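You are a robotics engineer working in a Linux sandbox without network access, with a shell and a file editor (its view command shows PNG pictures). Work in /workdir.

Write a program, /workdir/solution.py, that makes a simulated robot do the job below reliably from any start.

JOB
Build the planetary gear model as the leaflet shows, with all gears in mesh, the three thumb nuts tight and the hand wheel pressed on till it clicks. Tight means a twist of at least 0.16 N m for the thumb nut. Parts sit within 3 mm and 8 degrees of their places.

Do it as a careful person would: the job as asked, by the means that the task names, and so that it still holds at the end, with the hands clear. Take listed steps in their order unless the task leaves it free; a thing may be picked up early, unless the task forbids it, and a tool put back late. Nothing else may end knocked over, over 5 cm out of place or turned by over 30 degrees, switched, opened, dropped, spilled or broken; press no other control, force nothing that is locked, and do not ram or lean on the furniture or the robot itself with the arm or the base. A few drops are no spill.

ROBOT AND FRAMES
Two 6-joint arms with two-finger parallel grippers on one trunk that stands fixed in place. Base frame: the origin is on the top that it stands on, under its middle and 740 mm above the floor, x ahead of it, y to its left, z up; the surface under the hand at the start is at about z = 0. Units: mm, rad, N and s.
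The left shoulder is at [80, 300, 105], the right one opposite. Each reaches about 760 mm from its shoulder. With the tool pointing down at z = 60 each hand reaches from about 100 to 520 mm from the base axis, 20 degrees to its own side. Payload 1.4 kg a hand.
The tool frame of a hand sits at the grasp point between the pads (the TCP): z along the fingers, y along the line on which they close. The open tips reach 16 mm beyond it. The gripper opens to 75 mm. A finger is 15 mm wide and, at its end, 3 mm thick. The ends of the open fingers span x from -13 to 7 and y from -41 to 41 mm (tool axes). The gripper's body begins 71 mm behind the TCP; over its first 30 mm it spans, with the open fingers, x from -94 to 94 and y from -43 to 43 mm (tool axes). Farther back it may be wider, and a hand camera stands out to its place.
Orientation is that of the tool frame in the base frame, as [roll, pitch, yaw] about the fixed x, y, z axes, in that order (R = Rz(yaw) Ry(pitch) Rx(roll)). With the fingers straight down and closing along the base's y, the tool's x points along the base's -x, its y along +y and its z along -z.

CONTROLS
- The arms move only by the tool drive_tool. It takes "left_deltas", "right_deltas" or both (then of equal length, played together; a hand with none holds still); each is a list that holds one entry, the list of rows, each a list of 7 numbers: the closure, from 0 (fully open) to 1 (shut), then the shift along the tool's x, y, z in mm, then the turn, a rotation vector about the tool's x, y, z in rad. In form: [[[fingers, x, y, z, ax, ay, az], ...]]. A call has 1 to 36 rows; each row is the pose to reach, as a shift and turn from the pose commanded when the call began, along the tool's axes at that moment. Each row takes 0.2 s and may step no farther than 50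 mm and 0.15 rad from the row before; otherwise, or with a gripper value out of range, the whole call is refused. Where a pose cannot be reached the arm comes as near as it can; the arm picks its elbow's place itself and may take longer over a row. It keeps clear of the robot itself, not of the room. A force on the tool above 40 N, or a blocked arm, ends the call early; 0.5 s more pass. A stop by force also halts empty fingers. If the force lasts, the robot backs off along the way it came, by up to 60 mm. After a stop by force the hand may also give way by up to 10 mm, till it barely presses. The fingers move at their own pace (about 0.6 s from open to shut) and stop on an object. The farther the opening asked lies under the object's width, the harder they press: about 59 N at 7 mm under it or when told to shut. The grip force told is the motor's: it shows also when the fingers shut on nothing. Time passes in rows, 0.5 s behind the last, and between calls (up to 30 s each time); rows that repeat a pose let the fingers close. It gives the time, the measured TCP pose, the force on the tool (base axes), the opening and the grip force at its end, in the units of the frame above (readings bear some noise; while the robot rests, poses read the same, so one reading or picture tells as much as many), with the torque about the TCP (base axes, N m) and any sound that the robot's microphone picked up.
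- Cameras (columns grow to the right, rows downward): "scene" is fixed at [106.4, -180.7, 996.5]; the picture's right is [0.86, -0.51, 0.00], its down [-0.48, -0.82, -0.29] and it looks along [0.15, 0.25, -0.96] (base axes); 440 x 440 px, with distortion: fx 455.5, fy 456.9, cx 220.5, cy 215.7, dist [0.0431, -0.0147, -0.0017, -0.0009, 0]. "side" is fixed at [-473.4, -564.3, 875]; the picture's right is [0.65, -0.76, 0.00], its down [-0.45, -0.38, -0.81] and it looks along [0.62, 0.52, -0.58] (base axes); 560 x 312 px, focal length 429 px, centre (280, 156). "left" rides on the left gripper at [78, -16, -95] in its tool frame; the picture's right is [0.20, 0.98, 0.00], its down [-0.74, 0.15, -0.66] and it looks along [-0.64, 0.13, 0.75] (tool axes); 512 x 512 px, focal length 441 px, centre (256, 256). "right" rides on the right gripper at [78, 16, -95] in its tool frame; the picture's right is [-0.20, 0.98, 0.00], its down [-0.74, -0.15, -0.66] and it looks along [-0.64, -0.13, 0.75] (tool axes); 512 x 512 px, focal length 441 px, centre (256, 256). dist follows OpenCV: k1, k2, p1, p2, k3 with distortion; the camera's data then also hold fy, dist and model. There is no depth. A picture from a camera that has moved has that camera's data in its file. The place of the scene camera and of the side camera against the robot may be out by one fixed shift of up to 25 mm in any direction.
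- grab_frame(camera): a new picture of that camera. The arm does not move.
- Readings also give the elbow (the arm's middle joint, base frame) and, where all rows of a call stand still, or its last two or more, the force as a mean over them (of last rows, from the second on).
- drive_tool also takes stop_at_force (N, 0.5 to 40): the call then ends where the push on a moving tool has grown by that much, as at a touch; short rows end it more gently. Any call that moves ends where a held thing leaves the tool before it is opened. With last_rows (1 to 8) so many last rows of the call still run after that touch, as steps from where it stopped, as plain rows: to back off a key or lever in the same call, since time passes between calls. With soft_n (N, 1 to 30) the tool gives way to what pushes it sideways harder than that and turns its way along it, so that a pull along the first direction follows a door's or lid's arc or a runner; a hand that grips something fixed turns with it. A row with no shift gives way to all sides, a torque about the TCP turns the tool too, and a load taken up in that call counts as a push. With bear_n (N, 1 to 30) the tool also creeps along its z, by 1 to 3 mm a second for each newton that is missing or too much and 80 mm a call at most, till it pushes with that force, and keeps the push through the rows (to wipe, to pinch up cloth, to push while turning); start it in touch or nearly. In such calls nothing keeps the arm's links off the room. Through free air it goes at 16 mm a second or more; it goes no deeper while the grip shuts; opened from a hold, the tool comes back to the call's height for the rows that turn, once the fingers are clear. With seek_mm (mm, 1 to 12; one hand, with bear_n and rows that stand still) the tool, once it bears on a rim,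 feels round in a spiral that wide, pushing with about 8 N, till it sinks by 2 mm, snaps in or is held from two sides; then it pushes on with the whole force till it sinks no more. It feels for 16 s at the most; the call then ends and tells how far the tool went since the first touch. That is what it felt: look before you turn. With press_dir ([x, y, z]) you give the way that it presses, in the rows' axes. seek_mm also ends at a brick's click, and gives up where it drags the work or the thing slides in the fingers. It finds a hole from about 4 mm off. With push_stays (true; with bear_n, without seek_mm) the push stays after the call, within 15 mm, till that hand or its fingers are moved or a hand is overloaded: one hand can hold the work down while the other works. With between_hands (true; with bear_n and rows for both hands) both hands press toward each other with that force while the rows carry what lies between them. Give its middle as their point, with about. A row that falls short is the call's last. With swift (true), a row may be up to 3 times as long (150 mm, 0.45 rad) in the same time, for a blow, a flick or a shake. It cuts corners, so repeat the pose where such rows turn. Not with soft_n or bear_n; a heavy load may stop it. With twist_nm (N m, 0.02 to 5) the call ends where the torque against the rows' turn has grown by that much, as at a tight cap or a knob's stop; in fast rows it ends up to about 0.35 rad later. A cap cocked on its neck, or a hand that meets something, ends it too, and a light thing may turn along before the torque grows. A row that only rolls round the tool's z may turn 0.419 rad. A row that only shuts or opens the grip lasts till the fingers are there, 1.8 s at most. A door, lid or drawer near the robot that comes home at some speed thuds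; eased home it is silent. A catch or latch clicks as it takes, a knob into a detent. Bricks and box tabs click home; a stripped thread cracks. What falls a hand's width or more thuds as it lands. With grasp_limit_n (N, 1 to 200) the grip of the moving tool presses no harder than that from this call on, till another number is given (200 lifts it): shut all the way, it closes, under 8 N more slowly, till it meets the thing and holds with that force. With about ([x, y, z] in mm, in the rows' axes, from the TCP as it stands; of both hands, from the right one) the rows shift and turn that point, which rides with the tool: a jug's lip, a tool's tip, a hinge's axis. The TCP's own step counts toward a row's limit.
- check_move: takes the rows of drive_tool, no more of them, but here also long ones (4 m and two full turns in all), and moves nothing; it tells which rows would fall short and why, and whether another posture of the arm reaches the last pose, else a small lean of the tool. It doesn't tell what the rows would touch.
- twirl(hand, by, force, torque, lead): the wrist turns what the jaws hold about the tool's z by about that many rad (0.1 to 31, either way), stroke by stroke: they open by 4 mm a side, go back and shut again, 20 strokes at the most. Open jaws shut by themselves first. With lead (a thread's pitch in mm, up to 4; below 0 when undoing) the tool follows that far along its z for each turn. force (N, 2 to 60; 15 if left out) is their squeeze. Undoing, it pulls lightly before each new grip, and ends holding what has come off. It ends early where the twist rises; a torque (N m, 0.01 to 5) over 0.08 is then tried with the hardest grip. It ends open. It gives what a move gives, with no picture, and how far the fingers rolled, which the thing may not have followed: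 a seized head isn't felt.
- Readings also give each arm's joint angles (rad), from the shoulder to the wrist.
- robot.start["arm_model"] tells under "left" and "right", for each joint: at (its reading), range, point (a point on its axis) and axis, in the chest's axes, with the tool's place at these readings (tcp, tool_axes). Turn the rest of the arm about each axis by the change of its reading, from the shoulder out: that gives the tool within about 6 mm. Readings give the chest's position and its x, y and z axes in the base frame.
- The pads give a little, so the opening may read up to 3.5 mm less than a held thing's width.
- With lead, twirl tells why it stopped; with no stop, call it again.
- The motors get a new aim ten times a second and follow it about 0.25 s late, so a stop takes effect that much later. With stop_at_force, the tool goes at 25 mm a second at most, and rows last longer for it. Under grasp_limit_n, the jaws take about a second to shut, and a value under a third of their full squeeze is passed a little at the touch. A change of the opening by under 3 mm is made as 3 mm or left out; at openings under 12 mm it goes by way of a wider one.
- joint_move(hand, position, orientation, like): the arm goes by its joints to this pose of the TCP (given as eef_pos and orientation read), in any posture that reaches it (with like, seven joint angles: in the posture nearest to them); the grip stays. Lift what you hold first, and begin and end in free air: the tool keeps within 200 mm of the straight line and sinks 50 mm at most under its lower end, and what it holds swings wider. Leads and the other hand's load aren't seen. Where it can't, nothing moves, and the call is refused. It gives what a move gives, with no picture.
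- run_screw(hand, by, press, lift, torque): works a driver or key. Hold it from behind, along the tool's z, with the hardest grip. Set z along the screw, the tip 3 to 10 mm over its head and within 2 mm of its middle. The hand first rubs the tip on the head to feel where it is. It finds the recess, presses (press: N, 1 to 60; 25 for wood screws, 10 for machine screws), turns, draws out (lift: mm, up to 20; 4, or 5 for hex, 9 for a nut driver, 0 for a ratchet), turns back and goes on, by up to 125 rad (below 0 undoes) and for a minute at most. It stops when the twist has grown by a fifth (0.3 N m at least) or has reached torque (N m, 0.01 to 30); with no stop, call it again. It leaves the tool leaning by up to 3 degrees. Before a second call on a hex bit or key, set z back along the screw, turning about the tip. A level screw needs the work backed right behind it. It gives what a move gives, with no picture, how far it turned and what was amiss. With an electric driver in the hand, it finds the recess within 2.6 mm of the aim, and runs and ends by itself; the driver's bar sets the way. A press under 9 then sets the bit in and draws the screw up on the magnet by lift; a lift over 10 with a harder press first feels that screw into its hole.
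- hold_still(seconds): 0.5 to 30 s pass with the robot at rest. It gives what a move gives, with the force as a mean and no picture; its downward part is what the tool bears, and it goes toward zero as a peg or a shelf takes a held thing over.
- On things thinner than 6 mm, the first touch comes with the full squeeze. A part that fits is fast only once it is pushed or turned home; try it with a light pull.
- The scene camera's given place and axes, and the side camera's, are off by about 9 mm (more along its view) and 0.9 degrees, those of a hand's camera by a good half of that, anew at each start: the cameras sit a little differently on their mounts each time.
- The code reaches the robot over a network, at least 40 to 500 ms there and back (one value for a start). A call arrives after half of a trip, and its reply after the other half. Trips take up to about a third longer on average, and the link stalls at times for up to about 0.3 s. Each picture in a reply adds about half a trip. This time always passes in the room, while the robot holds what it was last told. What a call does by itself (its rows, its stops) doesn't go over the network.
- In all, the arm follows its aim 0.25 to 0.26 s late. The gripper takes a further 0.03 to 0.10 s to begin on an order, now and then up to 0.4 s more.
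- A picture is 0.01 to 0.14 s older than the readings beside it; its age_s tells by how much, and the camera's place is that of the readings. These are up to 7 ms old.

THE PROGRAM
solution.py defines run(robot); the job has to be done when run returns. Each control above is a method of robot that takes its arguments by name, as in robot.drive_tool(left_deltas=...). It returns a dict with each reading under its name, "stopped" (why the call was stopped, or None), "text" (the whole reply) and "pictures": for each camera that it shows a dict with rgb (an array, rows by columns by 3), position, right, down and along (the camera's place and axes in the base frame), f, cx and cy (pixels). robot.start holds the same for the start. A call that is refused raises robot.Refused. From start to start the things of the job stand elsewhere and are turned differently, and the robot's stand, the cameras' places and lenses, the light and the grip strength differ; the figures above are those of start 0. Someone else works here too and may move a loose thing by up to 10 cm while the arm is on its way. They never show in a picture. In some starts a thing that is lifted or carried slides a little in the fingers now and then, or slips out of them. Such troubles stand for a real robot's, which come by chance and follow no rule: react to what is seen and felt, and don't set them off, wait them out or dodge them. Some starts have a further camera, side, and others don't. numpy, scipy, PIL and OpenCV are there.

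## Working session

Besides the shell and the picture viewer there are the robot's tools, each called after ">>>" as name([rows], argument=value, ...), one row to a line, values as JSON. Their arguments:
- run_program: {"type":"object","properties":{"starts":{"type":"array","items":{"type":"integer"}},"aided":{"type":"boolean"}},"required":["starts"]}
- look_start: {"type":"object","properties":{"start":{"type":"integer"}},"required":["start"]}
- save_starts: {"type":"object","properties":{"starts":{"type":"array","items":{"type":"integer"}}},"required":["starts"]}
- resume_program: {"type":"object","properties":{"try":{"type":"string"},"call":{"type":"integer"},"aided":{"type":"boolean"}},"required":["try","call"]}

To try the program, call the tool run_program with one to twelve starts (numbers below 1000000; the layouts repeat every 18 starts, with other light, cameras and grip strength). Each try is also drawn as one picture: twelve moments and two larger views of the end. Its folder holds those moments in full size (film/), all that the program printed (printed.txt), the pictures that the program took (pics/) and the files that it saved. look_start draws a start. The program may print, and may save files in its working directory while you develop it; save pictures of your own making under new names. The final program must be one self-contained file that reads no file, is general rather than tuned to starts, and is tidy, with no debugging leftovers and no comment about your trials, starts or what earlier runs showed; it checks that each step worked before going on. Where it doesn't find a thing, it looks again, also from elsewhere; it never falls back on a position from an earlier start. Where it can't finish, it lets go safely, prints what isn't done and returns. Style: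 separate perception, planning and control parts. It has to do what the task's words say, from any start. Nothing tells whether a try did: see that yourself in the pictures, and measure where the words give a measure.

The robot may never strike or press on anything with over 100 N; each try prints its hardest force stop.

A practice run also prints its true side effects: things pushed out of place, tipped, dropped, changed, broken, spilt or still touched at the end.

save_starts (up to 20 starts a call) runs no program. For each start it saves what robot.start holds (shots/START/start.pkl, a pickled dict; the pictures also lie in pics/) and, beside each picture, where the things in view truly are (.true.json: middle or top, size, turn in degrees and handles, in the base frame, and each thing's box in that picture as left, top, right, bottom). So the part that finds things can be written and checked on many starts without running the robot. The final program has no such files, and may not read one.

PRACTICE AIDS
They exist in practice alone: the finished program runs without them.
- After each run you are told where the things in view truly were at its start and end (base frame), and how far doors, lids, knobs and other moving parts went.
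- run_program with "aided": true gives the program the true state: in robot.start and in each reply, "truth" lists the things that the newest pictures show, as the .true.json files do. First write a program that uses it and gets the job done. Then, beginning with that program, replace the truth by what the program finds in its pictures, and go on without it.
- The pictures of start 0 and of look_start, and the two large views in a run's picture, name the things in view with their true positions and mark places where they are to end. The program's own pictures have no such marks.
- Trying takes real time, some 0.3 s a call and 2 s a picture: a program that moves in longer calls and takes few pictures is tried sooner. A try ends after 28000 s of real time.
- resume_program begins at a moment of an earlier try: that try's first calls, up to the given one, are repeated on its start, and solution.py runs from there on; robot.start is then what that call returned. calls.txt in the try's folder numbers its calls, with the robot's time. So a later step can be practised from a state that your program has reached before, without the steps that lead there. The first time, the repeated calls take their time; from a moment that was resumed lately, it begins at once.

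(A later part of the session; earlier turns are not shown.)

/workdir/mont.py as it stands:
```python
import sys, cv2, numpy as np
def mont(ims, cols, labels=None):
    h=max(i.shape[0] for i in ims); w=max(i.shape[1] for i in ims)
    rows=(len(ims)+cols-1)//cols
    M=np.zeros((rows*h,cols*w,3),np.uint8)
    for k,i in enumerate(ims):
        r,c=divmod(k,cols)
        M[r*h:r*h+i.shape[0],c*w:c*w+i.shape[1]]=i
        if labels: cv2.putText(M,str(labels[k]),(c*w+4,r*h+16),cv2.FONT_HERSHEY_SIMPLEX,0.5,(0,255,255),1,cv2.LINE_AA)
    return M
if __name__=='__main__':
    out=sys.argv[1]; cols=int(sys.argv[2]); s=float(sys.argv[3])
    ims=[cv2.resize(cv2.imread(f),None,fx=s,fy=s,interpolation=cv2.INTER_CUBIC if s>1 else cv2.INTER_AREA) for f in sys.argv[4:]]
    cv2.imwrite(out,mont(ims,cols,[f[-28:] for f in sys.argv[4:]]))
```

```bash
cd /workdir && cat src/80*.py
```

```text
# ======================================================================
# Control: taking parts and putting them on
# ======================================================================

class Fitter:
    PITCH = 1.25            # of the posts' thread
    TWIST = 0.23            # N m with which a nut is tightened, over what it takes to run it down

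    def __init__(self, scene, scout, planner):
        self.scene, self.scout, self.planner = scene, scout, planner

    def close_on(self, plan, T):
        """Lowers the open fingers round a part at T and shuts them."""
        hand, shape, grasp = plan.hand, plan.shape, plan.grasp
        hand.move(T @ grasp, step=4)
        short = (inverse(T) @ hand.tool - grasp)[:3, 3] @ plan.approach(T)[0]
        if short > 4.5:
            raise Trouble(f"the fingers do not get down round the {shape.name}", T[:3, 3])
        if short > 0.8:
            hand.move(T @ grasp)
        miss = to_twist(inverse(hand.tool) @ T @ grasp)
        expected = from_twist(miss * (1, 0, 1, 0, 1, 0)) @ inverse(grasp)
        hand.grip(0)
        if abs(hand.opening + 1.5 - plan.width) > 3:
            hand.grip(max(hand.opening + 6, plan.opening()))
            raise Trouble(f"the fingers have not closed on the {shape.name}", T[:3, 3])
        hand.load = Load(shape, expected, expected, hand.opening)

    def clear_off(self, hand, least=0.0):
        """Goes straight up, by at least this much, until the hand and its load are above the posts."""
        over_base = norm(hand.tool[:2, 3] - self.scene.base.position[:2]) < 110
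        hand.rise(max(least, (Base.levels[0] + Base.post_top + 14 if over_base else 40) - hand.lowest(hand.tool)))

    def take(self, plan, thing):
        hand, shape, scene = plan.hand, thing.shape, self.scene
        self.scout.call(hand)
        way, length = plan.approach(thing.pose)
        high, low = (shift(z=z) @ thing.pose @ shift(*along * way) @ plan.grasp for z, along in ((25, 20), (0, length + 7)))
        hand.spread(self.planner.widest(plan, thing, (high, low)))
        hand.travel(high)
        thing = scene.renew(thing, (3, 3, 3, 0.05, 0.05, 0.1))
        try:
            for k in range(2):
                if thing not in self.scout.look(hand, shaded=thing).fits:
                    raise Trouble(f"the {shape.name} is not where it was seen", thing.position)
                if k:
                    hand.grip(plan.opening())
                hand.settle(thing.pose @ shift(*(length + 7 - 3 * k) * way) @ plan.grasp, tries=2 * k, within=1.0)
            self.close_on(plan, thing.pose)
        except Trouble:
            scene.misses.append(thing.position)
            raise
        finally:
            scene.map.remove(thing)
        self.clear_off(hand, 40)

    def set_down(self, plan):
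        hand, shape = plan.hand, plan.hand.load.shape
        hand.travel(shift(z=20) @ plan.goal @ inverse(hand.load.pose))
        self.scene.fit_held(self.scout.look(hand), hand.load)
        for z in (6, -1.5):
            hand.move(shift(z=z) @ plan.goal @ inverse(hand.load.pose), step=5)
        T = hand.tool @ hand.load.pose
        hand.let_go()
        self.clear_off(hand, 35)
        if tilt_of(T) < 0.15:
            self.scene.note_part(shape, pose(rz(yaw_of(T)), T[:3, 3] * (1, 1, 0)))
        else:
            hand.spread()
            self.scout.search(T[:3, 3])

    def sight(self, hand, seat):
        """Measures the base, the part in the hand and the gears it must mesh with. Gives the seat, turned to suit these."""
        view, shape = self.scout.watch(hand), hand.load.shape
        self.scene.fit_held(view, hand.load)
        if shape in (PLANET, RING):
            seated = [on for _, on in self.scene.fit_gears(view, hand.carried(view))]
            if shape is RING and not all(seated):
                raise Trouble("a planet gear seems to be off its seat")
        return meshed(shape, seat, self.scene.model.mounted)

    def over(self, hand, seat, height):
        """The tool's pose that holds its part over a seat, this high above the slate."""
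        return self.scene.base.pose @ shift(z=height - seat[2, 3]) @ seat @ inverse(hand.load.pose)

    def held(self, hand):
        """The pose of the part in a hand, in the base's frame."""
        return inverse(self.scene.base.pose) @ hand.tool @ hand.load.pose

    def align(self, hand, step, seat, aside):
        """Brings the part in the hand just over its pin, or a little aside of it, until a picture shows it there."""
        for k in range(5):
            within = step.within * (1 + k / 8)
            hand.settle(self.over(hand, aside @ seat, step.entry + 3), 0.8 * within)
            seat = self.sight(hand, seat)
            miss = to_twist(inverse(aside @ seat) @ self.held(hand))
            if norm(miss[:2]) < within and abs(miss[5]) * step.shape.radius * bool(step.shape.period) < 1.5 * within:
                break
        return seat

    def push(self, hand, step):
        """Pushes the part in the hand down for as long as it goes. Gives the height at which it ends."""
        height, hand.clicked = self.held(hand)[2, 3], False
        if step.shape is BEARING and height > step.entry:
            hand.press(7, 1.6)
        for _ in range(5):
            before = height
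            hand.press(step.force, 2 + max(0.0, height - step.rest) / min(14, 1.3 * step.force))
            if step.push_fit:
                hand.press(3, 1.6)
            height = self.held(hand)[2, 3]
            step.clicked |= hand.clicked
            if height < step.rest + 1.5 or height > before - 3 or not step.push_fit and height > step.entry - 8:
                break
        return height

    def leave(self, hand, step, seat, height):
        """Lets go of a part on its pin, and looks how it sits."""
        shape, scene = step.shape, self.scene
        step.placed, step.pinched = shift(z=max(0.0, height - seat[2, 3])) @ seat, hand.tool[:3, 1]
        hand.let_go()
        self.clear_off(hand, shape.height + shape.crank - GRIPS[shape][1] + 10)
        view = self.scout.watch(hand)
        found = scene.find_on_pin(view, shape, seat, step.entry)
        if found is not None:
            step.placed = found
        elif shape is PLANET:
            step.placed = shift(z=3) @ seat
        scene.fit_gears(view, [(shape, scene.base.pose @ step.placed)])

    def mount(self, step, plan):
        hand, scene = plan.hand, self.scene
        seat = pose(rz(yaw_of(inverse(scene.base.pose) @ plan.goal)), step.at)
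        hand.travel(self.over(hand, seat, max(65, step.entry + 12)))
        scene.renew(scene.base, (1, 1, 5, 0.05, 0.05, 0.01))
        seat = self.sight(hand, seat)
        hand.move(self.over(hand, seat, max(59, step.entry + 9)), self.over(hand, seat, step.entry + 9), step=8)
        drifts = [np.zeros(3)]      # how far the part has gone sideways in each push
        for attempt in range(4 if step.shape is RING else 7):
            aside = 0.6 * (attempt > 1) * ray(2.4 * attempt) - np.clip(np.mean(drifts, 0), -1.5, 1.5)
            seat = self.align(hand, step, seat, shift(*aside))
            start, height = self.held(hand), self.push(hand, step)
            if height < step.caught:
                return self.leave(hand, step, seat, height)
            drifts.append((self.held(hand) - start)[:3, 3] * (1, 1, 0))
            hand.move(*(self.over(hand, seat, step.entry + z) for z in (16, 16, 12, 9)), step=8)
        raise Trouble(f"the {step.name} does not go on")

    def press_again(self, step):
        """Pushes a part that stands too high on its pin once more: a flat one with the fingertips, any other in the grip."""
        scene, shape, placed = self.scene, step.shape, step.placed
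        plans = self.planner.regrips(step)
        if not plans:
            raise Trouble(f"no hand can get at the {step.name}")
        plan, hand = plans[0], plans[0].hand
        self.scout.call(hand)
        hand.spread(plan.opening())
        hand.travel(scene.base.pose @ shift(z=max(15, 62 - placed[2, 3])) @ placed @ plan.grasp)
        self.scout.watch(hand)
        if shape in FORKS:
            hand.settle(scene.base.pose @ shift(z=7) @ placed @ plan.grasp)
            hand.load = Load(shape, inverse(plan.grasp), inverse(plan.grasp), 0.0)
        else:
            hand.settle(scene.base.pose @ shift(z=shape.height - GRIPS[shape][1] + 4) @ placed @ plan.grasp, 1.0, 2)
            step.placed = None
            self.close_on(plan, scene.base.pose @ placed)
        self.leave(hand, step, pose(placed[:3, :3], step.at), self.push(hand, step))

    def nut_place(self, step):
        return apply(self.scene.base.pose, step.placed[:3, 3])

    def look_at_nut(self, hand, step):
        self.scene.renew(self.scene.base, (1.5, 1.5, 1, 0.01, 0.01, 0.02))
        T, fit = self.scene.fit_mounted(self.scout.watch(hand), NUT, step.placed, lift=1.5)
        if fit.score > 0.35:
            step.placed[2, 3] = T[2, 3]

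    def turn_nut(self, hand, step, angles, **options):
        """Turns the shut hand clockwise about the post through these angles. Gives how far it has turned."""
        axis, start = shift(*self.nut_place(step)), hand.tool
        hand.trace([axis @ pose(rz(-a), -a * self.PITCH / 2 / PI * UP) @ inverse(axis) @ start for a in angles], **options)
        return (0.1 - yaw_of(hand.tool @ inverse(start))) % (2 * PI) - 0.1

    def snug(self, hand, step, running, most):
        """Turns a nut on in small steps with the hardest grip, until the wrist bears the twist asked for."""
        hand.grip(0)
        turned, twists = 0.0, [0.0]
        while turned < most and len(twists) < 30 and min(twists[-2:]) < self.TWIST:
            turned += self.turn_nut(hand, step, [0.05] * 3)
            twists.append(hand.torque[2] - running)
        return turned, min(twists[-2:]) >= self.TWIST or np.median(twists[-7:]) > 0.8 * self.TWIST

    def tighten(self, step):
        """Runs a nut down stroke by stroke, and tightens it."""
        hand, headings = self.planner.stroke(self.nut_place(step))
        if not hand:
            raise Trouble(f"no hand can turn the {step.name}")
        self.scout.call(hand)
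        turns = headings[0] - headings
        turned, frictions, heights, stiff = turns[len(turns) // 2], [], [], False
        hand.spread(AT_NUT)
        hand.travel(on_nut(self.nut_place(step) + 20 * UP, headings[0] - turned))
        self.look_at_nut(hand, step)
        hand.move(on_nut(self.nut_place(step), headings[0] - turned), step=8)
        for stroke in range(int(110 / turns[-1])):
            back = np.linspace(turned, 0, int(abs(turned) / 0.36) + 2)
            if not hand.trace([on_nut(self.nut_place(step), headings[0] - a) for a in [*back, 0]], swift=True) and hand.stopped:
                raise Trouble(f"the {hand.side} hand was stopped: {hand.stopped}")
            if stroke % 3 == 0 or step.placed[2, 3] < step.at[2] + 0.5:
                self.look_at_nut(hand, step)
                heights.append(step.placed[2, 3])
            hand.settle(on_nut(self.nut_place(step), headings[0]), 1.4, 1)
            stalled = len(heights) > 1 and heights[-1] > heights[-2] - 0.08 * turns[-1]
            down = step.placed[2, 3] < step.at[2] + 2.2
            tight = False
            if stiff or stalled and down:
                turned, tight = self.snug(hand, step, np.clip(np.median(frictions or [0.06]), 0.03, 0.15), min(1.0, turns[-1]))
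                stiff, heights = False, heights[-1:]
            else:
                hand.grip(0, force=25)
                if abs(hand.opening + 1 - GRIPS[NUT][0]) > 3:
                    raise Trouble(f"the fingers have not closed on the {step.name}")
                pressing = dict(bear_n=5, press_dir=hand.way_down()) if stalled else {}
                turned = self.turn_nut(hand, step, turns[1:], twist_nm=0.12, **pressing)
                stiff = bool(hand.stopped)
                frictions += [hand.torque[2]] * (not stiff)
            step.placed[2, 3] = max(step.at[2], step.placed[2, 3] - turned * self.PITCH / 2 / PI)
            hand.grip(AT_NUT)
            if tight:
                self.clear_off(hand)
                if not down:
                    raise Trouble(f"the {step.name} jams on its thread")
                return
        raise Trouble(f"the {step.name} does not get tight")


# ======================================================================
# Control: the job, step by step
# ======================================================================

class Job:
    PATIENCE = 8            # troubles that one step may have

    def __init__(self, robot):
        self.hands = [Hand(robot, side) for side in ("left", "right")]
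        self.scene = Scene(hand.arm for hand in self.hands)
        for hand in self.hands:
            hand.room = self.scene.room
        self.steps, self.done = leaflet(), []
        self.scout = Scout(self.scene, self.hands, self.steps)
        self.planner = Planner(self.scene, self.hands)
        self.fitter = Fitter(self.scene, self.scout, self.planner)
        self.errors = (Trouble, robot.Refused, np.linalg.LinAlgError)

    def choose(self, step):
        """The plan for a step, and the part to take for it. One that has fallen on the base goes first."""
        def cost(plan, thing):
            return plan.cost + 3 * scene.missed(thing) - 20 * (norm(thing.position[:2] - scene.base.position[:2]) < Base.radius)

        scene = self.scene
        things = sorted((t for t in scene.parts if t.shape is step.shape), key=lambda t: scene.missed(t) - trust(t))
        seat = scene.base.pose @ meshed(step.shape, shift(*step.at), scene.model.mounted)
        if not things:
            raise Trouble(f"no {step.shape.name} is to be seen")
        things = things[:self.scout.needed(step.shape)]
        for avoid, style in itertools.product((step.avoid, []), STYLES):
            plans = [(plan, thing) for thing in things for plan in self.planner.plan(step, seat, thing, avoid, *style)]
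            if plans:
                return min(plans, key=lambda item: cost(*item))
        scene.misses.append(things[0].position)
        scene.discard(things[0])
        raise Trouble(f"no {step.shape.name} is within reach", things[0].position)

    def bring(self, step):
        """Puts a step's part on its pin, by way of the other hand if need be."""
        for _ in range(5):
            self.scene.map.fold()
            plan, thing = self.choose(step)
            step.avoid.append((plan.hand.side, thing.pose @ plan.grasp))
            self.fitter.take(plan, thing)
            if not plan.relay:
                self.fitter.mount(step, plan)
            else:
                self.fitter.set_down(plan)
            step.avoid.pop()
            if not plan.relay:
                return
        raise Trouble(f"the {step.name} cannot be brought to the base")

    def advance(self, step):
        """Does what a step needs next."""
        if step.placed is None:
            return self.bring(step)
        excess = step.placed[2, 3] - step.rest
        silent = step.shape is WHEEL and not step.clicked
        if (excess > (2.2 if step.shape is NUT else 1.2) or silent) and step.presses < 2 + step.push_fit:
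            step.presses += 1
            return self.fitter.press_again(step)
        if excess > 2.5 and step.shape is not NUT:
            if not step.push_fit:
                self.scene.note_part(step.shape, self.scene.base.pose @ step.placed)
            step.placed, step.presses = None, 0
            raise Trouble(f"the {step.name} does not go down to its seat")
        if silent:
            print("The hand wheel is down on its shaft, but no click was heard.")
        if step.shape is NUT:
            self.fitter.tighten(step)
        self.scene.model.mounted.append((step.shape, pose(step.placed[:3, :3], step.at)))
        self.done.append(self.steps.pop(0))
        if step.shape is RING:
            self.check_planets()

    def check_planets(self):
        """Looks whether the ring has tipped a planet gear, and if so puts its step back on the list."""
        votes = {k: [] for k, step in enumerate(self.done) if step.shape is PLANET}
        for view in itertools.islice(self.scout.base_views(self.scout.nearest(self.scene.base.position)), 3):
            for k, seated in self.scene.fit_gears(view):
                votes[k].append(seated)
            if all(seated and all(seated) for seated in votes.values()):
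                return
        for k in sorted((k for k, seated in votes.items() if 2 * sum(seated) < len(seated)), reverse=True):
            step = self.done.pop(k)
            step.placed, step.presses = shift(z=3) @ self.scene.model.mounted.pop(k)[1], 0
            step.pinched = self.scene.base.pose[:3, :3] @ ray(bearing_of(step.at) + PI / 2)
            step.troubles += 1
            self.steps.insert(0, step)

    def get_clear(self, step):
        """Brings the hands up from their work. A part that is caught on its pin is left there."""
        for hand in self.hands:
            hand.feel()
            if hand.load:
                T = self.fitter.held(hand)
                if norm(T[:2, 3] - step.at[:2]) < 4 and T[2, 3] < step.caught:
                    step.placed = pose(rz(yaw_of(T)), (*step.at[:2], max(T[2, 3], step.at[2])))
                    hand.let_go()
            elif hand.closure == 1 and hand.opening > 5:
                hand.let_go()
            self.fitter.clear_off(hand)

    def recover(self, step, place):
        """After a trouble: frees the hands, and finds out anew where the base and the parts are."""
        self.get_clear(step)
        hand = next((hand for hand in self.hands if hand.load), None)
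        if hand:
            next(self.scout.base_views(hand))
            self.fitter.set_down(self.planner.put_aside(hand))
        for hand in self.hands:
            hand.spread()
        if place is None or norm(place - self.scene.base.position) < 150:
            self.check_pin(step)
        if step.shape is RING:
            self.check_planets()
        self.scout.search(place)
        if self.held_up(step) and step.shape.radius < 15:
            self.scout.comb(step.shape)
        if self.held_up(step):
            self.scout.search(place, (0.8, -0.8))

    def held_up(self, step):
        """Whether a step has no part that is worth a try."""
        return step.placed is None and not any(t.shape is step.shape and self.scene.missed(t) < 2 for t in self.scene.parts)

    def check_pin(self, step):
        """Looks whether a step's part is on its pin."""
        found, sure = [], step.placed is not None
        for view in itertools.islice(self.scout.base_views(self.scout.nearest(self.scene.base.position)), 3):
            if not sure and step.shape not in self.scout.lacking():
                return
            found.append(self.scene.find_on_pin(view, step.shape, shift(*step.at), step.entry))
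        found = [T for T in found if T is not None]
        if len(found) > 1:
            step.placed = sorted(found, key=lambda T: T[2, 3])[len(found) // 2]

    def survey(self):
        for _ in range(3):
            try:
                return self.scout.survey()
            except self.errors as error:
                print(f"looking round: {error}")
        raise Trouble("the table cannot be surveyed")

    def build(self):
        trouble = None
        while self.steps:
            step = self.steps[0]
            try:
                if trouble:
                    self.recover(step, getattr(trouble, "place", None))
                    trouble = None
                else:
                    self.advance(step)
            except self.errors as error:
                print(f"{step.name}: {error}")
                trouble, step.troubles = error, step.troubles + 1
            if step.troubles > self.PATIENCE:
                raise Trouble(f"the {step.name} has gone wrong too often")

    def stand_back(self):
        """Puts down what the hands hold, and takes them clear of the work."""
        if self.steps and self.scene.base:
            with contextlib.suppress(*self.errors):
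                self.get_clear(self.steps[0])
        for hand in self.hands:
            with contextlib.suppress(*self.errors):
                if hand.load:
                    self.fitter.set_down(self.planner.put_aside(hand))
            with contextlib.suppress(*self.errors):
                hand.park()


def run(robot):
    job = Job(robot)
    try:
        job.survey()
        job.build()
    except job.errors as error:
        print(f"Stopped: {error}.")
    job.stand_back()
    print("Not done: " + ", ".join(step.name for step in job.steps) + "." if job.steps else "The gear model is built.")
```

```bash
cd /workdir && cat off.py o33.py reg.py hooks.py exp.py; ls runs | tail -30
```

```text
"""offline: views from a run's pictures"""
from dev import *
import dev,json
class Refused(Exception): pass
class FR: start={}; Refused=Refused
dev.R=Rec(FR())
def load(run,n): return undump(f'/workdir/runs/{run}/state_{n}.gz')
def frames(run,side=None):
    out=[]
    for f in glob.glob(f'/workdir/runs/{run}/pics/*.png'):
        n,s=os.path.basename(f)[:-4].split('_')
        if s in ('left','right') and side in (None,s): out.append((int(n),s,f))
    return sorted(out)
def view(job,f,opening=75):
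    side=f[:-4].split('_')[-1]; h=job.hands[side=='right']
    fr={k:np.array(v) if isinstance(v,list) else v for k,v in json.load(open(f[:-3]+'json')).items()}; fr['rgb']=cv2.imread(f)[:,:,::-1].copy()
    p=Picture(fr,h.arm.balance); p.mask_gripper(h.arm.mount,opening)
    return View(h.arm,h.linkage.angles(p.reported@inverse(nominal_mount(side))),np.zeros(6),p)
def draw(v,items,s=2,box=None):
    pic=v.picture; im=cv2.resize((255*(pic.rgb[:,:,::-1]/255.)**.7).astype(np.uint8),None,fx=s,fy=s,interpolation=cv2.INTER_CUBIC)
    for shape,T,col in items:
        for p in pic.project(apply(T,pic.visible(shape,T,spacing=5)[0][:,:3])): cv2.circle(im,tuple((((p+.5)*s-.5)*16).astype(int)),12,col,-1,cv2.LINE_AA,4)
    if box is not None:
        c=(pic.project(box[0])*s).astype(int); r=box[1]*s; im=np.pad(im,((r,r),(r,r),(0,0)))[max(c[1],0):c[1]+2*r,max(c[0],0):c[0]+2*r]
    return im[::-1,::-1].copy()
def by_call(run):
    calls=[int(l.split()[0]) for l in open(f'/workdir/runs/{run}/calls.txt') if 'grab_frame' in l]
    fs=[f for n,s,f in frames(run) if n>0]
    return dict(zip(calls[::-1],fs[::-1])) if len(calls)>=len(fs) else (len(calls),len(fs))
def closeup(v,items,point,r=40,s=5):
    im=cv2.resize((255*(v.picture.rgb[:,:,::-1]/255.)**.75).astype(np.uint8),None,fx=s,fy=s,interpolation=cv2.INTER_CUBIC)
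    for shape,T in items:
        for p in v.picture.project(apply(T,v.picture.visible(shape,T)[0][:,:3])): cv2.circle(im,tuple(((p+.5)*s).astype(int)),1,(0,255,0),-1)
    c=np.clip((v.picture.project(point)*s).astype(int),0,511*s); r*=s
    return np.pad(im,((r,r),(r,r),(0,0)))[c[1]:c[1]+2*r,c[0]:c[0]+2*r][::-1,::-1].copy()
from off import *
from mont import mont
import re
ims=[];labs=[]
for run in sorted(glob.glob('runs/050_start*'))+sorted(glob.glob('runs/045_start*')):
    run=run[5:]
    n=min(int(f.split('_')[-1][:-3]) for f in glob.glob(f'runs/{run}/state_*.gz'))
    job=load(run,n); P=by_call(run); b=job.scene.room.middle
    X,Y=np.meshgrid(np.arange(300,120,-1.),np.arange(330,-330,-1.),indexing='ij')
    pts=np.dstack([X+b[0],Y+b[1],0*X]); acc=np.zeros((*X.shape,3)); best=np.zeros(X.shape)
    for c in [c for c in P if c<=n and c>10]:
        v=view(job,P[c]); q=apply(inverse(v.camera),pts); uv=v.picture.project(q)
        w=v.picture.shows(uv)*(q[...,2]>20)/norm(q,axis=2)
        m=w>best; best[m]=w[m]; acc[m]=sample(np.float32(v.picture.rgb),uv)[m]
    im=np.uint8(acc[...,::-1]).copy()
    for x in (185,200,220,240): cv2.line(im,(0,300-x),(660,300-x),(0,0,255) if x==185 else (0,200,0),1)
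    ims.append(im); labs.append('%s L%d %s'%(run[9:],int(run[9:])%18,b.round()))
cv2.imwrite('view/a.png',mont(ims,3,labs))
"""offline planning regression"""
from off import *
import sys
def follow(h,path,**o):
    g=[h.gap(u) for u in map(h.linkage.angles,path) if u is not None]
    h.mingap=min(getattr(h,'mingap',99),min(g)); h.rows=getattr(h,'rows',0)+len(path)
    h.reading=path[-1]; h.u=h.linkage.angles(path[-1]); h.stopped=None; h.fell_short=False; return True
def grip(h,o,force=200): h.opening=o
Hand.follow=follow; Hand.grip=grip
def sim(job,verbose):
    sc,P=job.scene,job.planner; sc.dim=[]; out=[]; worst=[]
    for h in job.hands:
        h.jitter=np.zeros(6)
        out.append(h.side[0]+' no:'+str([p for p in Scout.SWEEP+Scout.FIND if not h.can_go(h.post(*p))]).replace(' ','')+' bv %d'%sum(h.lookout(sc.base.position,*v) is not None for v in Scout.BASE_VIEWS)
                   +' cam '+str([round(h.gap(h.arm.readings(h.post(*p)))) for p in ((220,10),(130,40),(130,5),(200,25),(170,-5))]))
    print('  ',*out,sep='\n   '); out=[]
    while job.steps:
        step=job.steps[0]
        for _ in range(4):
            try: plan,thing=job.choose(step)
            except Trouble as e:
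                out.append('\n  FAIL %s %s %s\n'%(step.name,e,[where(t) for t in sc.parts if t.shape is step.shape])); plan=None; break
            h=plan.hand; job.scout.call(h); h.mingap=99; shape=step.shape
            way,length=plan.approach(thing.pose)
            high,low=(shift(z=z)@thing.pose@shift(*a*way)@plan.grasp for z,a in ((25,20),(0,length+7)))
            w=P.widest(plan,thing,(high,low)); h.spread(w); h.travel(high); h.move(low); h.grip(plan.opening()); h.move(thing.pose@plan.grasp)
            h.grip(GRIPS[shape][0]); h.load=Load(shape,inverse(plan.grasp),inverse(plan.grasp),1); sc.map.remove(thing); job.fitter.clear_off(h,40)
            if plan.relay: h.travel(shift(z=20)@plan.goal@plan.grasp); h.move(plan.goal@plan.grasp); sc.note_part(shape,plan.goal)
            else:
                seat=pose(rz(yaw_of(inverse(sc.base.pose)@plan.goal)),step.at); h.travel(job.fitter.over(h,seat,max(65,step.entry+12))); h.move(job.fitter.over(h,seat,step.rest))
            h.load=None; h.grip(h.opening+8); job.fitter.clear_off(h,35)
            out.append('%s%s:%.1f%s%s%s'%(shape.name[:2],h.side[0].upper(),plan.cost,'>' if plan.relay else '','/w%d'%w if w<75 else '','/G%.0f'%h.mingap if h.mingap<10 else ''))
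            if not plan.relay: break
        if step.shape is NUT:
            h,hd=P.stroke(apply(sc.base.pose,step.at)); out.append('[%s]'%(len(hd) if h else None))
        sc.model.mounted.append((step.shape,shift(*step.at) if plan is None else seat)); job.done.append(job.steps.pop(0))
    print('  ',*out)
if __name__=='__main__':
    for a in sys.argv[1:]:
        run,n=a.split(':'); job=load(run,int(n)); t=time.time()
        print(int(run.split('start')[1])%18,run,job.scene.base.position.round(),len(job.steps)); sim(job,0); print('   %.0fs'%(time.time()-t),flush=True)
import dev,resource,contextlib
from dev import *
def a_look(v,scout,hand,parts=None,shaded=None):
    it=[(t.shape,f.pose,(0,255,0)) for t,f in v.fits.items()]
    if not hand.load: overlay(v,it,'look')
    b=scout.scene.base
    if STAGE: log('look',hand.side,'jit',tw(from_twist(v.jitter)),'BASE %.2f'%b.scores.get(v.number,-1),' '.join('%s:%.2f'%(t.shape.name[:4],t.scores[v.number]) for t in scout.scene.parts if v.number in t.scores))
wrapm(Scout,'look',after=a_look)
def a_held(f,scene,v,load):
    overlay(v,[(t.shape,g.pose,(0,255,0)) for t,g in v.fits.items()]+[(load.shape,f.pose,(255,0,255))],'held')
    log(' held %.2f seen %.2f'%(f.score,f.seen),tw(inverse(load.expected)@load.pose),'part in base',tw(inverse(scene.base.pose)@v.tool@load.pose))
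wrapm(Scene,'fit_held',after=a_held)
def a_mounted(r,scene,v,shape,seat,*a,**k):
    if k.get('lift')==1.5 and k.get('turn'): return
    log(' mounted',shape.name,'%.2f seen %.2f'%(r[1].score,r[1].seen),tw(inverse(seat)@r[0]),'z %.2f'%r[0][2,3],'yaw %.1f'%np.degrees(wrap(yaw_of(r[0]),shape.period or 7)))
    if shape is NUT: overlay(v,[(t.shape,g.pose,(0,255,0)) for t,g in v.fits.items()]+[(shape,r[1].pose,(255,0,255))],'on_nut')
wrapm(Scene,'fit_mounted',after=a_mounted)
def a_pin(T,scene,v,shape,seat,top):
    f=scene.fit_mounted(v,shape,seat if T is None else T,turn=0.15,lift=1.5)[1]
    log(' ONPIN',shape.name,None if T is None else 'z %.2f (seat %.0f)'%(T[2,3],seat[2,3]),'%.2f seen %.2f'%(f.score,f.seen))
    overlay(v,[(t.shape,g.pose,(0,255,0)) for t,g in v.fits.items()]+[(shape,f.pose,(255,0,255))],'on_'+shape.name[:3])
wrapm(Scene,'find_on_pin',after=a_pin)
wrapm(Room,'find_bench',after=lambda r,room,v:(log('BENCH',r,room.bench[:2,3]-room.middle,'%.2f'%fit_shape(v.picture,Bench(),inverse(v.camera)@room.bench,np.eye(6)*1e-6).score),overlay(v,[(Bench(),inverse(v.camera)@room.bench,(0,255,0))],'bench')))
wrapm(Scene,'refind_base',after=lambda r,s,v,*a,**k:log('REFIND',r,k,tw(s.base.pose)))
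def save(job):
    for v in job.scene.map.views: v.picture.forget()
    dump(job,'state_%d.gz'%dev.R.n)
def usage(): u=resource.getrusage(resource.RUSAGE_SELF); return 't=%.0f cpu=%.0f real=%.0f mem=%d'%(dev.R.t,u.ru_utime+u.ru_stime,time.time()-T0,u.ru_maxrss/1024)
def b_advance(job,step): save(job); log('=====',step.name,'' if step.placed is None else 'placed z %.2f'%step.placed[2,3],usage())
wrapm(Job,'advance',before=b_advance)
def parts(s): return [where(t) for t in sorted(s.parts,key=lambda t:t.shape.name)]
def b_recover(job,step,place): save(job); log('##### recover',step.name,place,usage())
wrapm(Job,'recover',before=b_recover,after=lambda r,job,*a:log('##### recovered',*parts(job.scene)))
def a_survey(r,s):
    global STAGE; STAGE=1
    log('base',tw(s.scene.base.pose),'bench',s.scene.room.bench[:3,3]-s.scene.base.position,s.scene.room.doubt,'lacking',[x.name for x in s.lacking()],*parts(s.scene))
wrapm(Scout,'survey',after=a_survey)
wrapm(Scout,'search',before=lambda s,*a:log('search',a,[x.name for x in s.lacking()]))
wrapm(Scout,'comb',before=lambda s,*a:log('COMB',a[0].name))
wrapm(Scout,'confirm',before=lambda s,t:t and log('confirm',*map(where,t)),after=lambda r,s,t:t and log('  ->',*[where(p) for p in s.scene.parts if any(norm(p.position-q.position)<30 for q in t)]))
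def b_take(f,plan,thing): log('take',plan.hand.side,where(thing),'cost %.1f'%plan.cost,'RELAY %s t%.0f w%.0f'%(plan.goal[:3,3],np.degrees(tilt_of(plan.goal)),plan.width) if plan.relay else '','tilt %.2f'%tilt_of(thing.pose@plan.grasp@pose(POINTING_DOWN)))
wrapm(Fitter,'take',before=b_take)
wrapm(Fitter,'set_down',before=lambda f,p:log('set_down',p.goal[:3,3],p.cost))
wrapm(Fitter,'turn_nut',after=lambda r,f,h,s,a,**k:log('  turn %.2f of %.2f'%(r,a[-1]),list(k),state(h),'z %.2f'%s.placed[2,3],'t=%.0f'%dev.R.t))
wrapm(Fitter,'snug',after=lambda r,*a:log('  SNUG',r,a[3:]))
def inbase(h): return [tw(inverse(JOB.scene.base.pose)@h.tool@h.load.pose)] if h.load else []
wrapm(Hand,'move',after=lambda r,h,*g,**k:log('  move',(h.tool[:3,3]-g[-1][:3,3]).round(1),'F',h.force,*inbase(h)))
wrapm(Hand,'press',after=lambda r,h,f,t:log('  press %d %.1fs'%(f,t),state(h),*inbase(h)))
wrapm(Hand,'grip',after=lambda r,h,o,**k:log('  grip %.1f'%o,k or '',state(h)))
_init=Trouble.__init__
def t_init(s,*a): _init(s,*a); log('TROUBLE',a,'<-',' '.join(f.name for f in traceback.extract_stack()[:-1] if f.filename.endswith('core.py')))
Trouble.__init__=t_init
STAGE=0; T0=time.time()
def run(robot):
    global JOB,STAGE
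    import exp
    out=sys.stdout
    with open('log.txt','w') as f, contextlib.redirect_stdout(f):
        JOB=begin(robot); STAGE=bool(JOB.scene.base)
        try: exp.run(JOB,int(os.getcwd().split('start')[-1].split('/')[0]))
        except Exception:
            traceback.print_exc(file=sys.stdout); print(traceback.format_exc()[-500:],file=out)
            for h in JOB.hands:
                with contextlib.suppress(Exception): h.frame()
        log('END',usage()); save(JOB)
    print('left:',len(JOB.steps),[s.name for s in JOB.steps[:1]],'troubles',sum(s.troubles for s in JOB.done+JOB.steps),usage())
from dev import *
import hooks,dev
def only(job,*keep):
    job.steps[:]=[s for s in job.steps if any(k in s.name for k in keep)]
def drops(*shapes):
    """practice the recovery: open the fingers once in mid-carry"""
    todo=list(shapes); f=Hand.drive
    def drive(h,rows,**o):
        if h.load and h.load.shape in todo and not o and traceback.extract_stack()[-3].name=='travel':
            todo.remove(h.load.shape); k=max(2,len(rows)//2); log('DROP',h.load.shape.name)
            R=[[h.closure if i<k-1 else 1-min(75,h.opening+14)/75,*map(float,r)] for i,r in enumerate(rows[:k+1])]; R+=[[1.0,*R[-1][1:]]]*4
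            r=h.robot.drive_tool(**{h.side+'_deltas':[R]}); return r
        return f(h,rows,**o)
    Hand.drive=drive
class Done(BaseException): pass
def topple(job,shape,passes):
    """practice the recovery: turn a part over with the righting moves, then forget it"""
    P,sc=job.planner,job.scene; keep=Shape.askew
    t=min((t for t in sc.parts if t.shape is shape),key=lambda t:norm(t.position[:2]-(220,150)))
    for x in [x for x in sc.parts if x.shape is shape and x is not t]: x.scores={}; sc.misses+=[x.position]*3
    Shape.askew=lambda s,tilt:PI-tilt
    for k in range(passes+1):
        if tilt_of(t.pose)>(1.2,2.4)[passes-1] or passes==1 and shape is WHEEL and tilt_of(t.pose)>.6: break
        P.refresh(t); plan=cheapest([P.stand(p) for h in job.hands for p in P.side_picks(h,t,[])[:2]])[0]
        log('TOPPLE',where(t),'-> %.0f'%np.degrees(tilt_of(plan.goal))); job.fitter.take(plan,t); job.fitter.set_down(plan)
        t=min((t for t in sc.parts if t.shape is shape),key=lambda t:norm(t.position-plan.goal[:3,3]))
    Shape.askew=keep; log('TOPPLED',where(t)); hooks.save(job)
def stop_at_mount():
    def mount(f,step,plan):
        h=plan.hand; h.travel(h.post(200,20)); f.scene.fit_held(f.scout.look(h),h.load); log('HELD UPRIGHT',step.name); raise Done
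    Fitter.mount=mount
MODE=open('/workdir/mode.txt').read().split()
def run(job,start):
    try:
        if 'raw' in MODE: return exec(open('/workdir/case.py').read(),{**globals(),**locals()})
        if not job.scene.base: job.survey()
        if 'full' not in MODE: exec(open('/workdir/case.py').read(),{**globals(),**locals()})
        job.build()
    except Done: pass
    except job.errors as e: log('STOPPED',repr(e)); traceback.print_exc(file=sys.stdout)
    job.stand_back()
044_start105
044_start108
044_start109
044_start111
044_start112
044_start114
045_start126
045_start127
045_start129
045_start130
045_start132
045_start133
045_start134
045_start135
045_start138
045_start140
046_start134
047_start126
048_start134
049_start126
050_start144
050_start146
050_start149
050_start151
050_start154
050_start155
050_start157
050_start159
050_start160
050_start161
```

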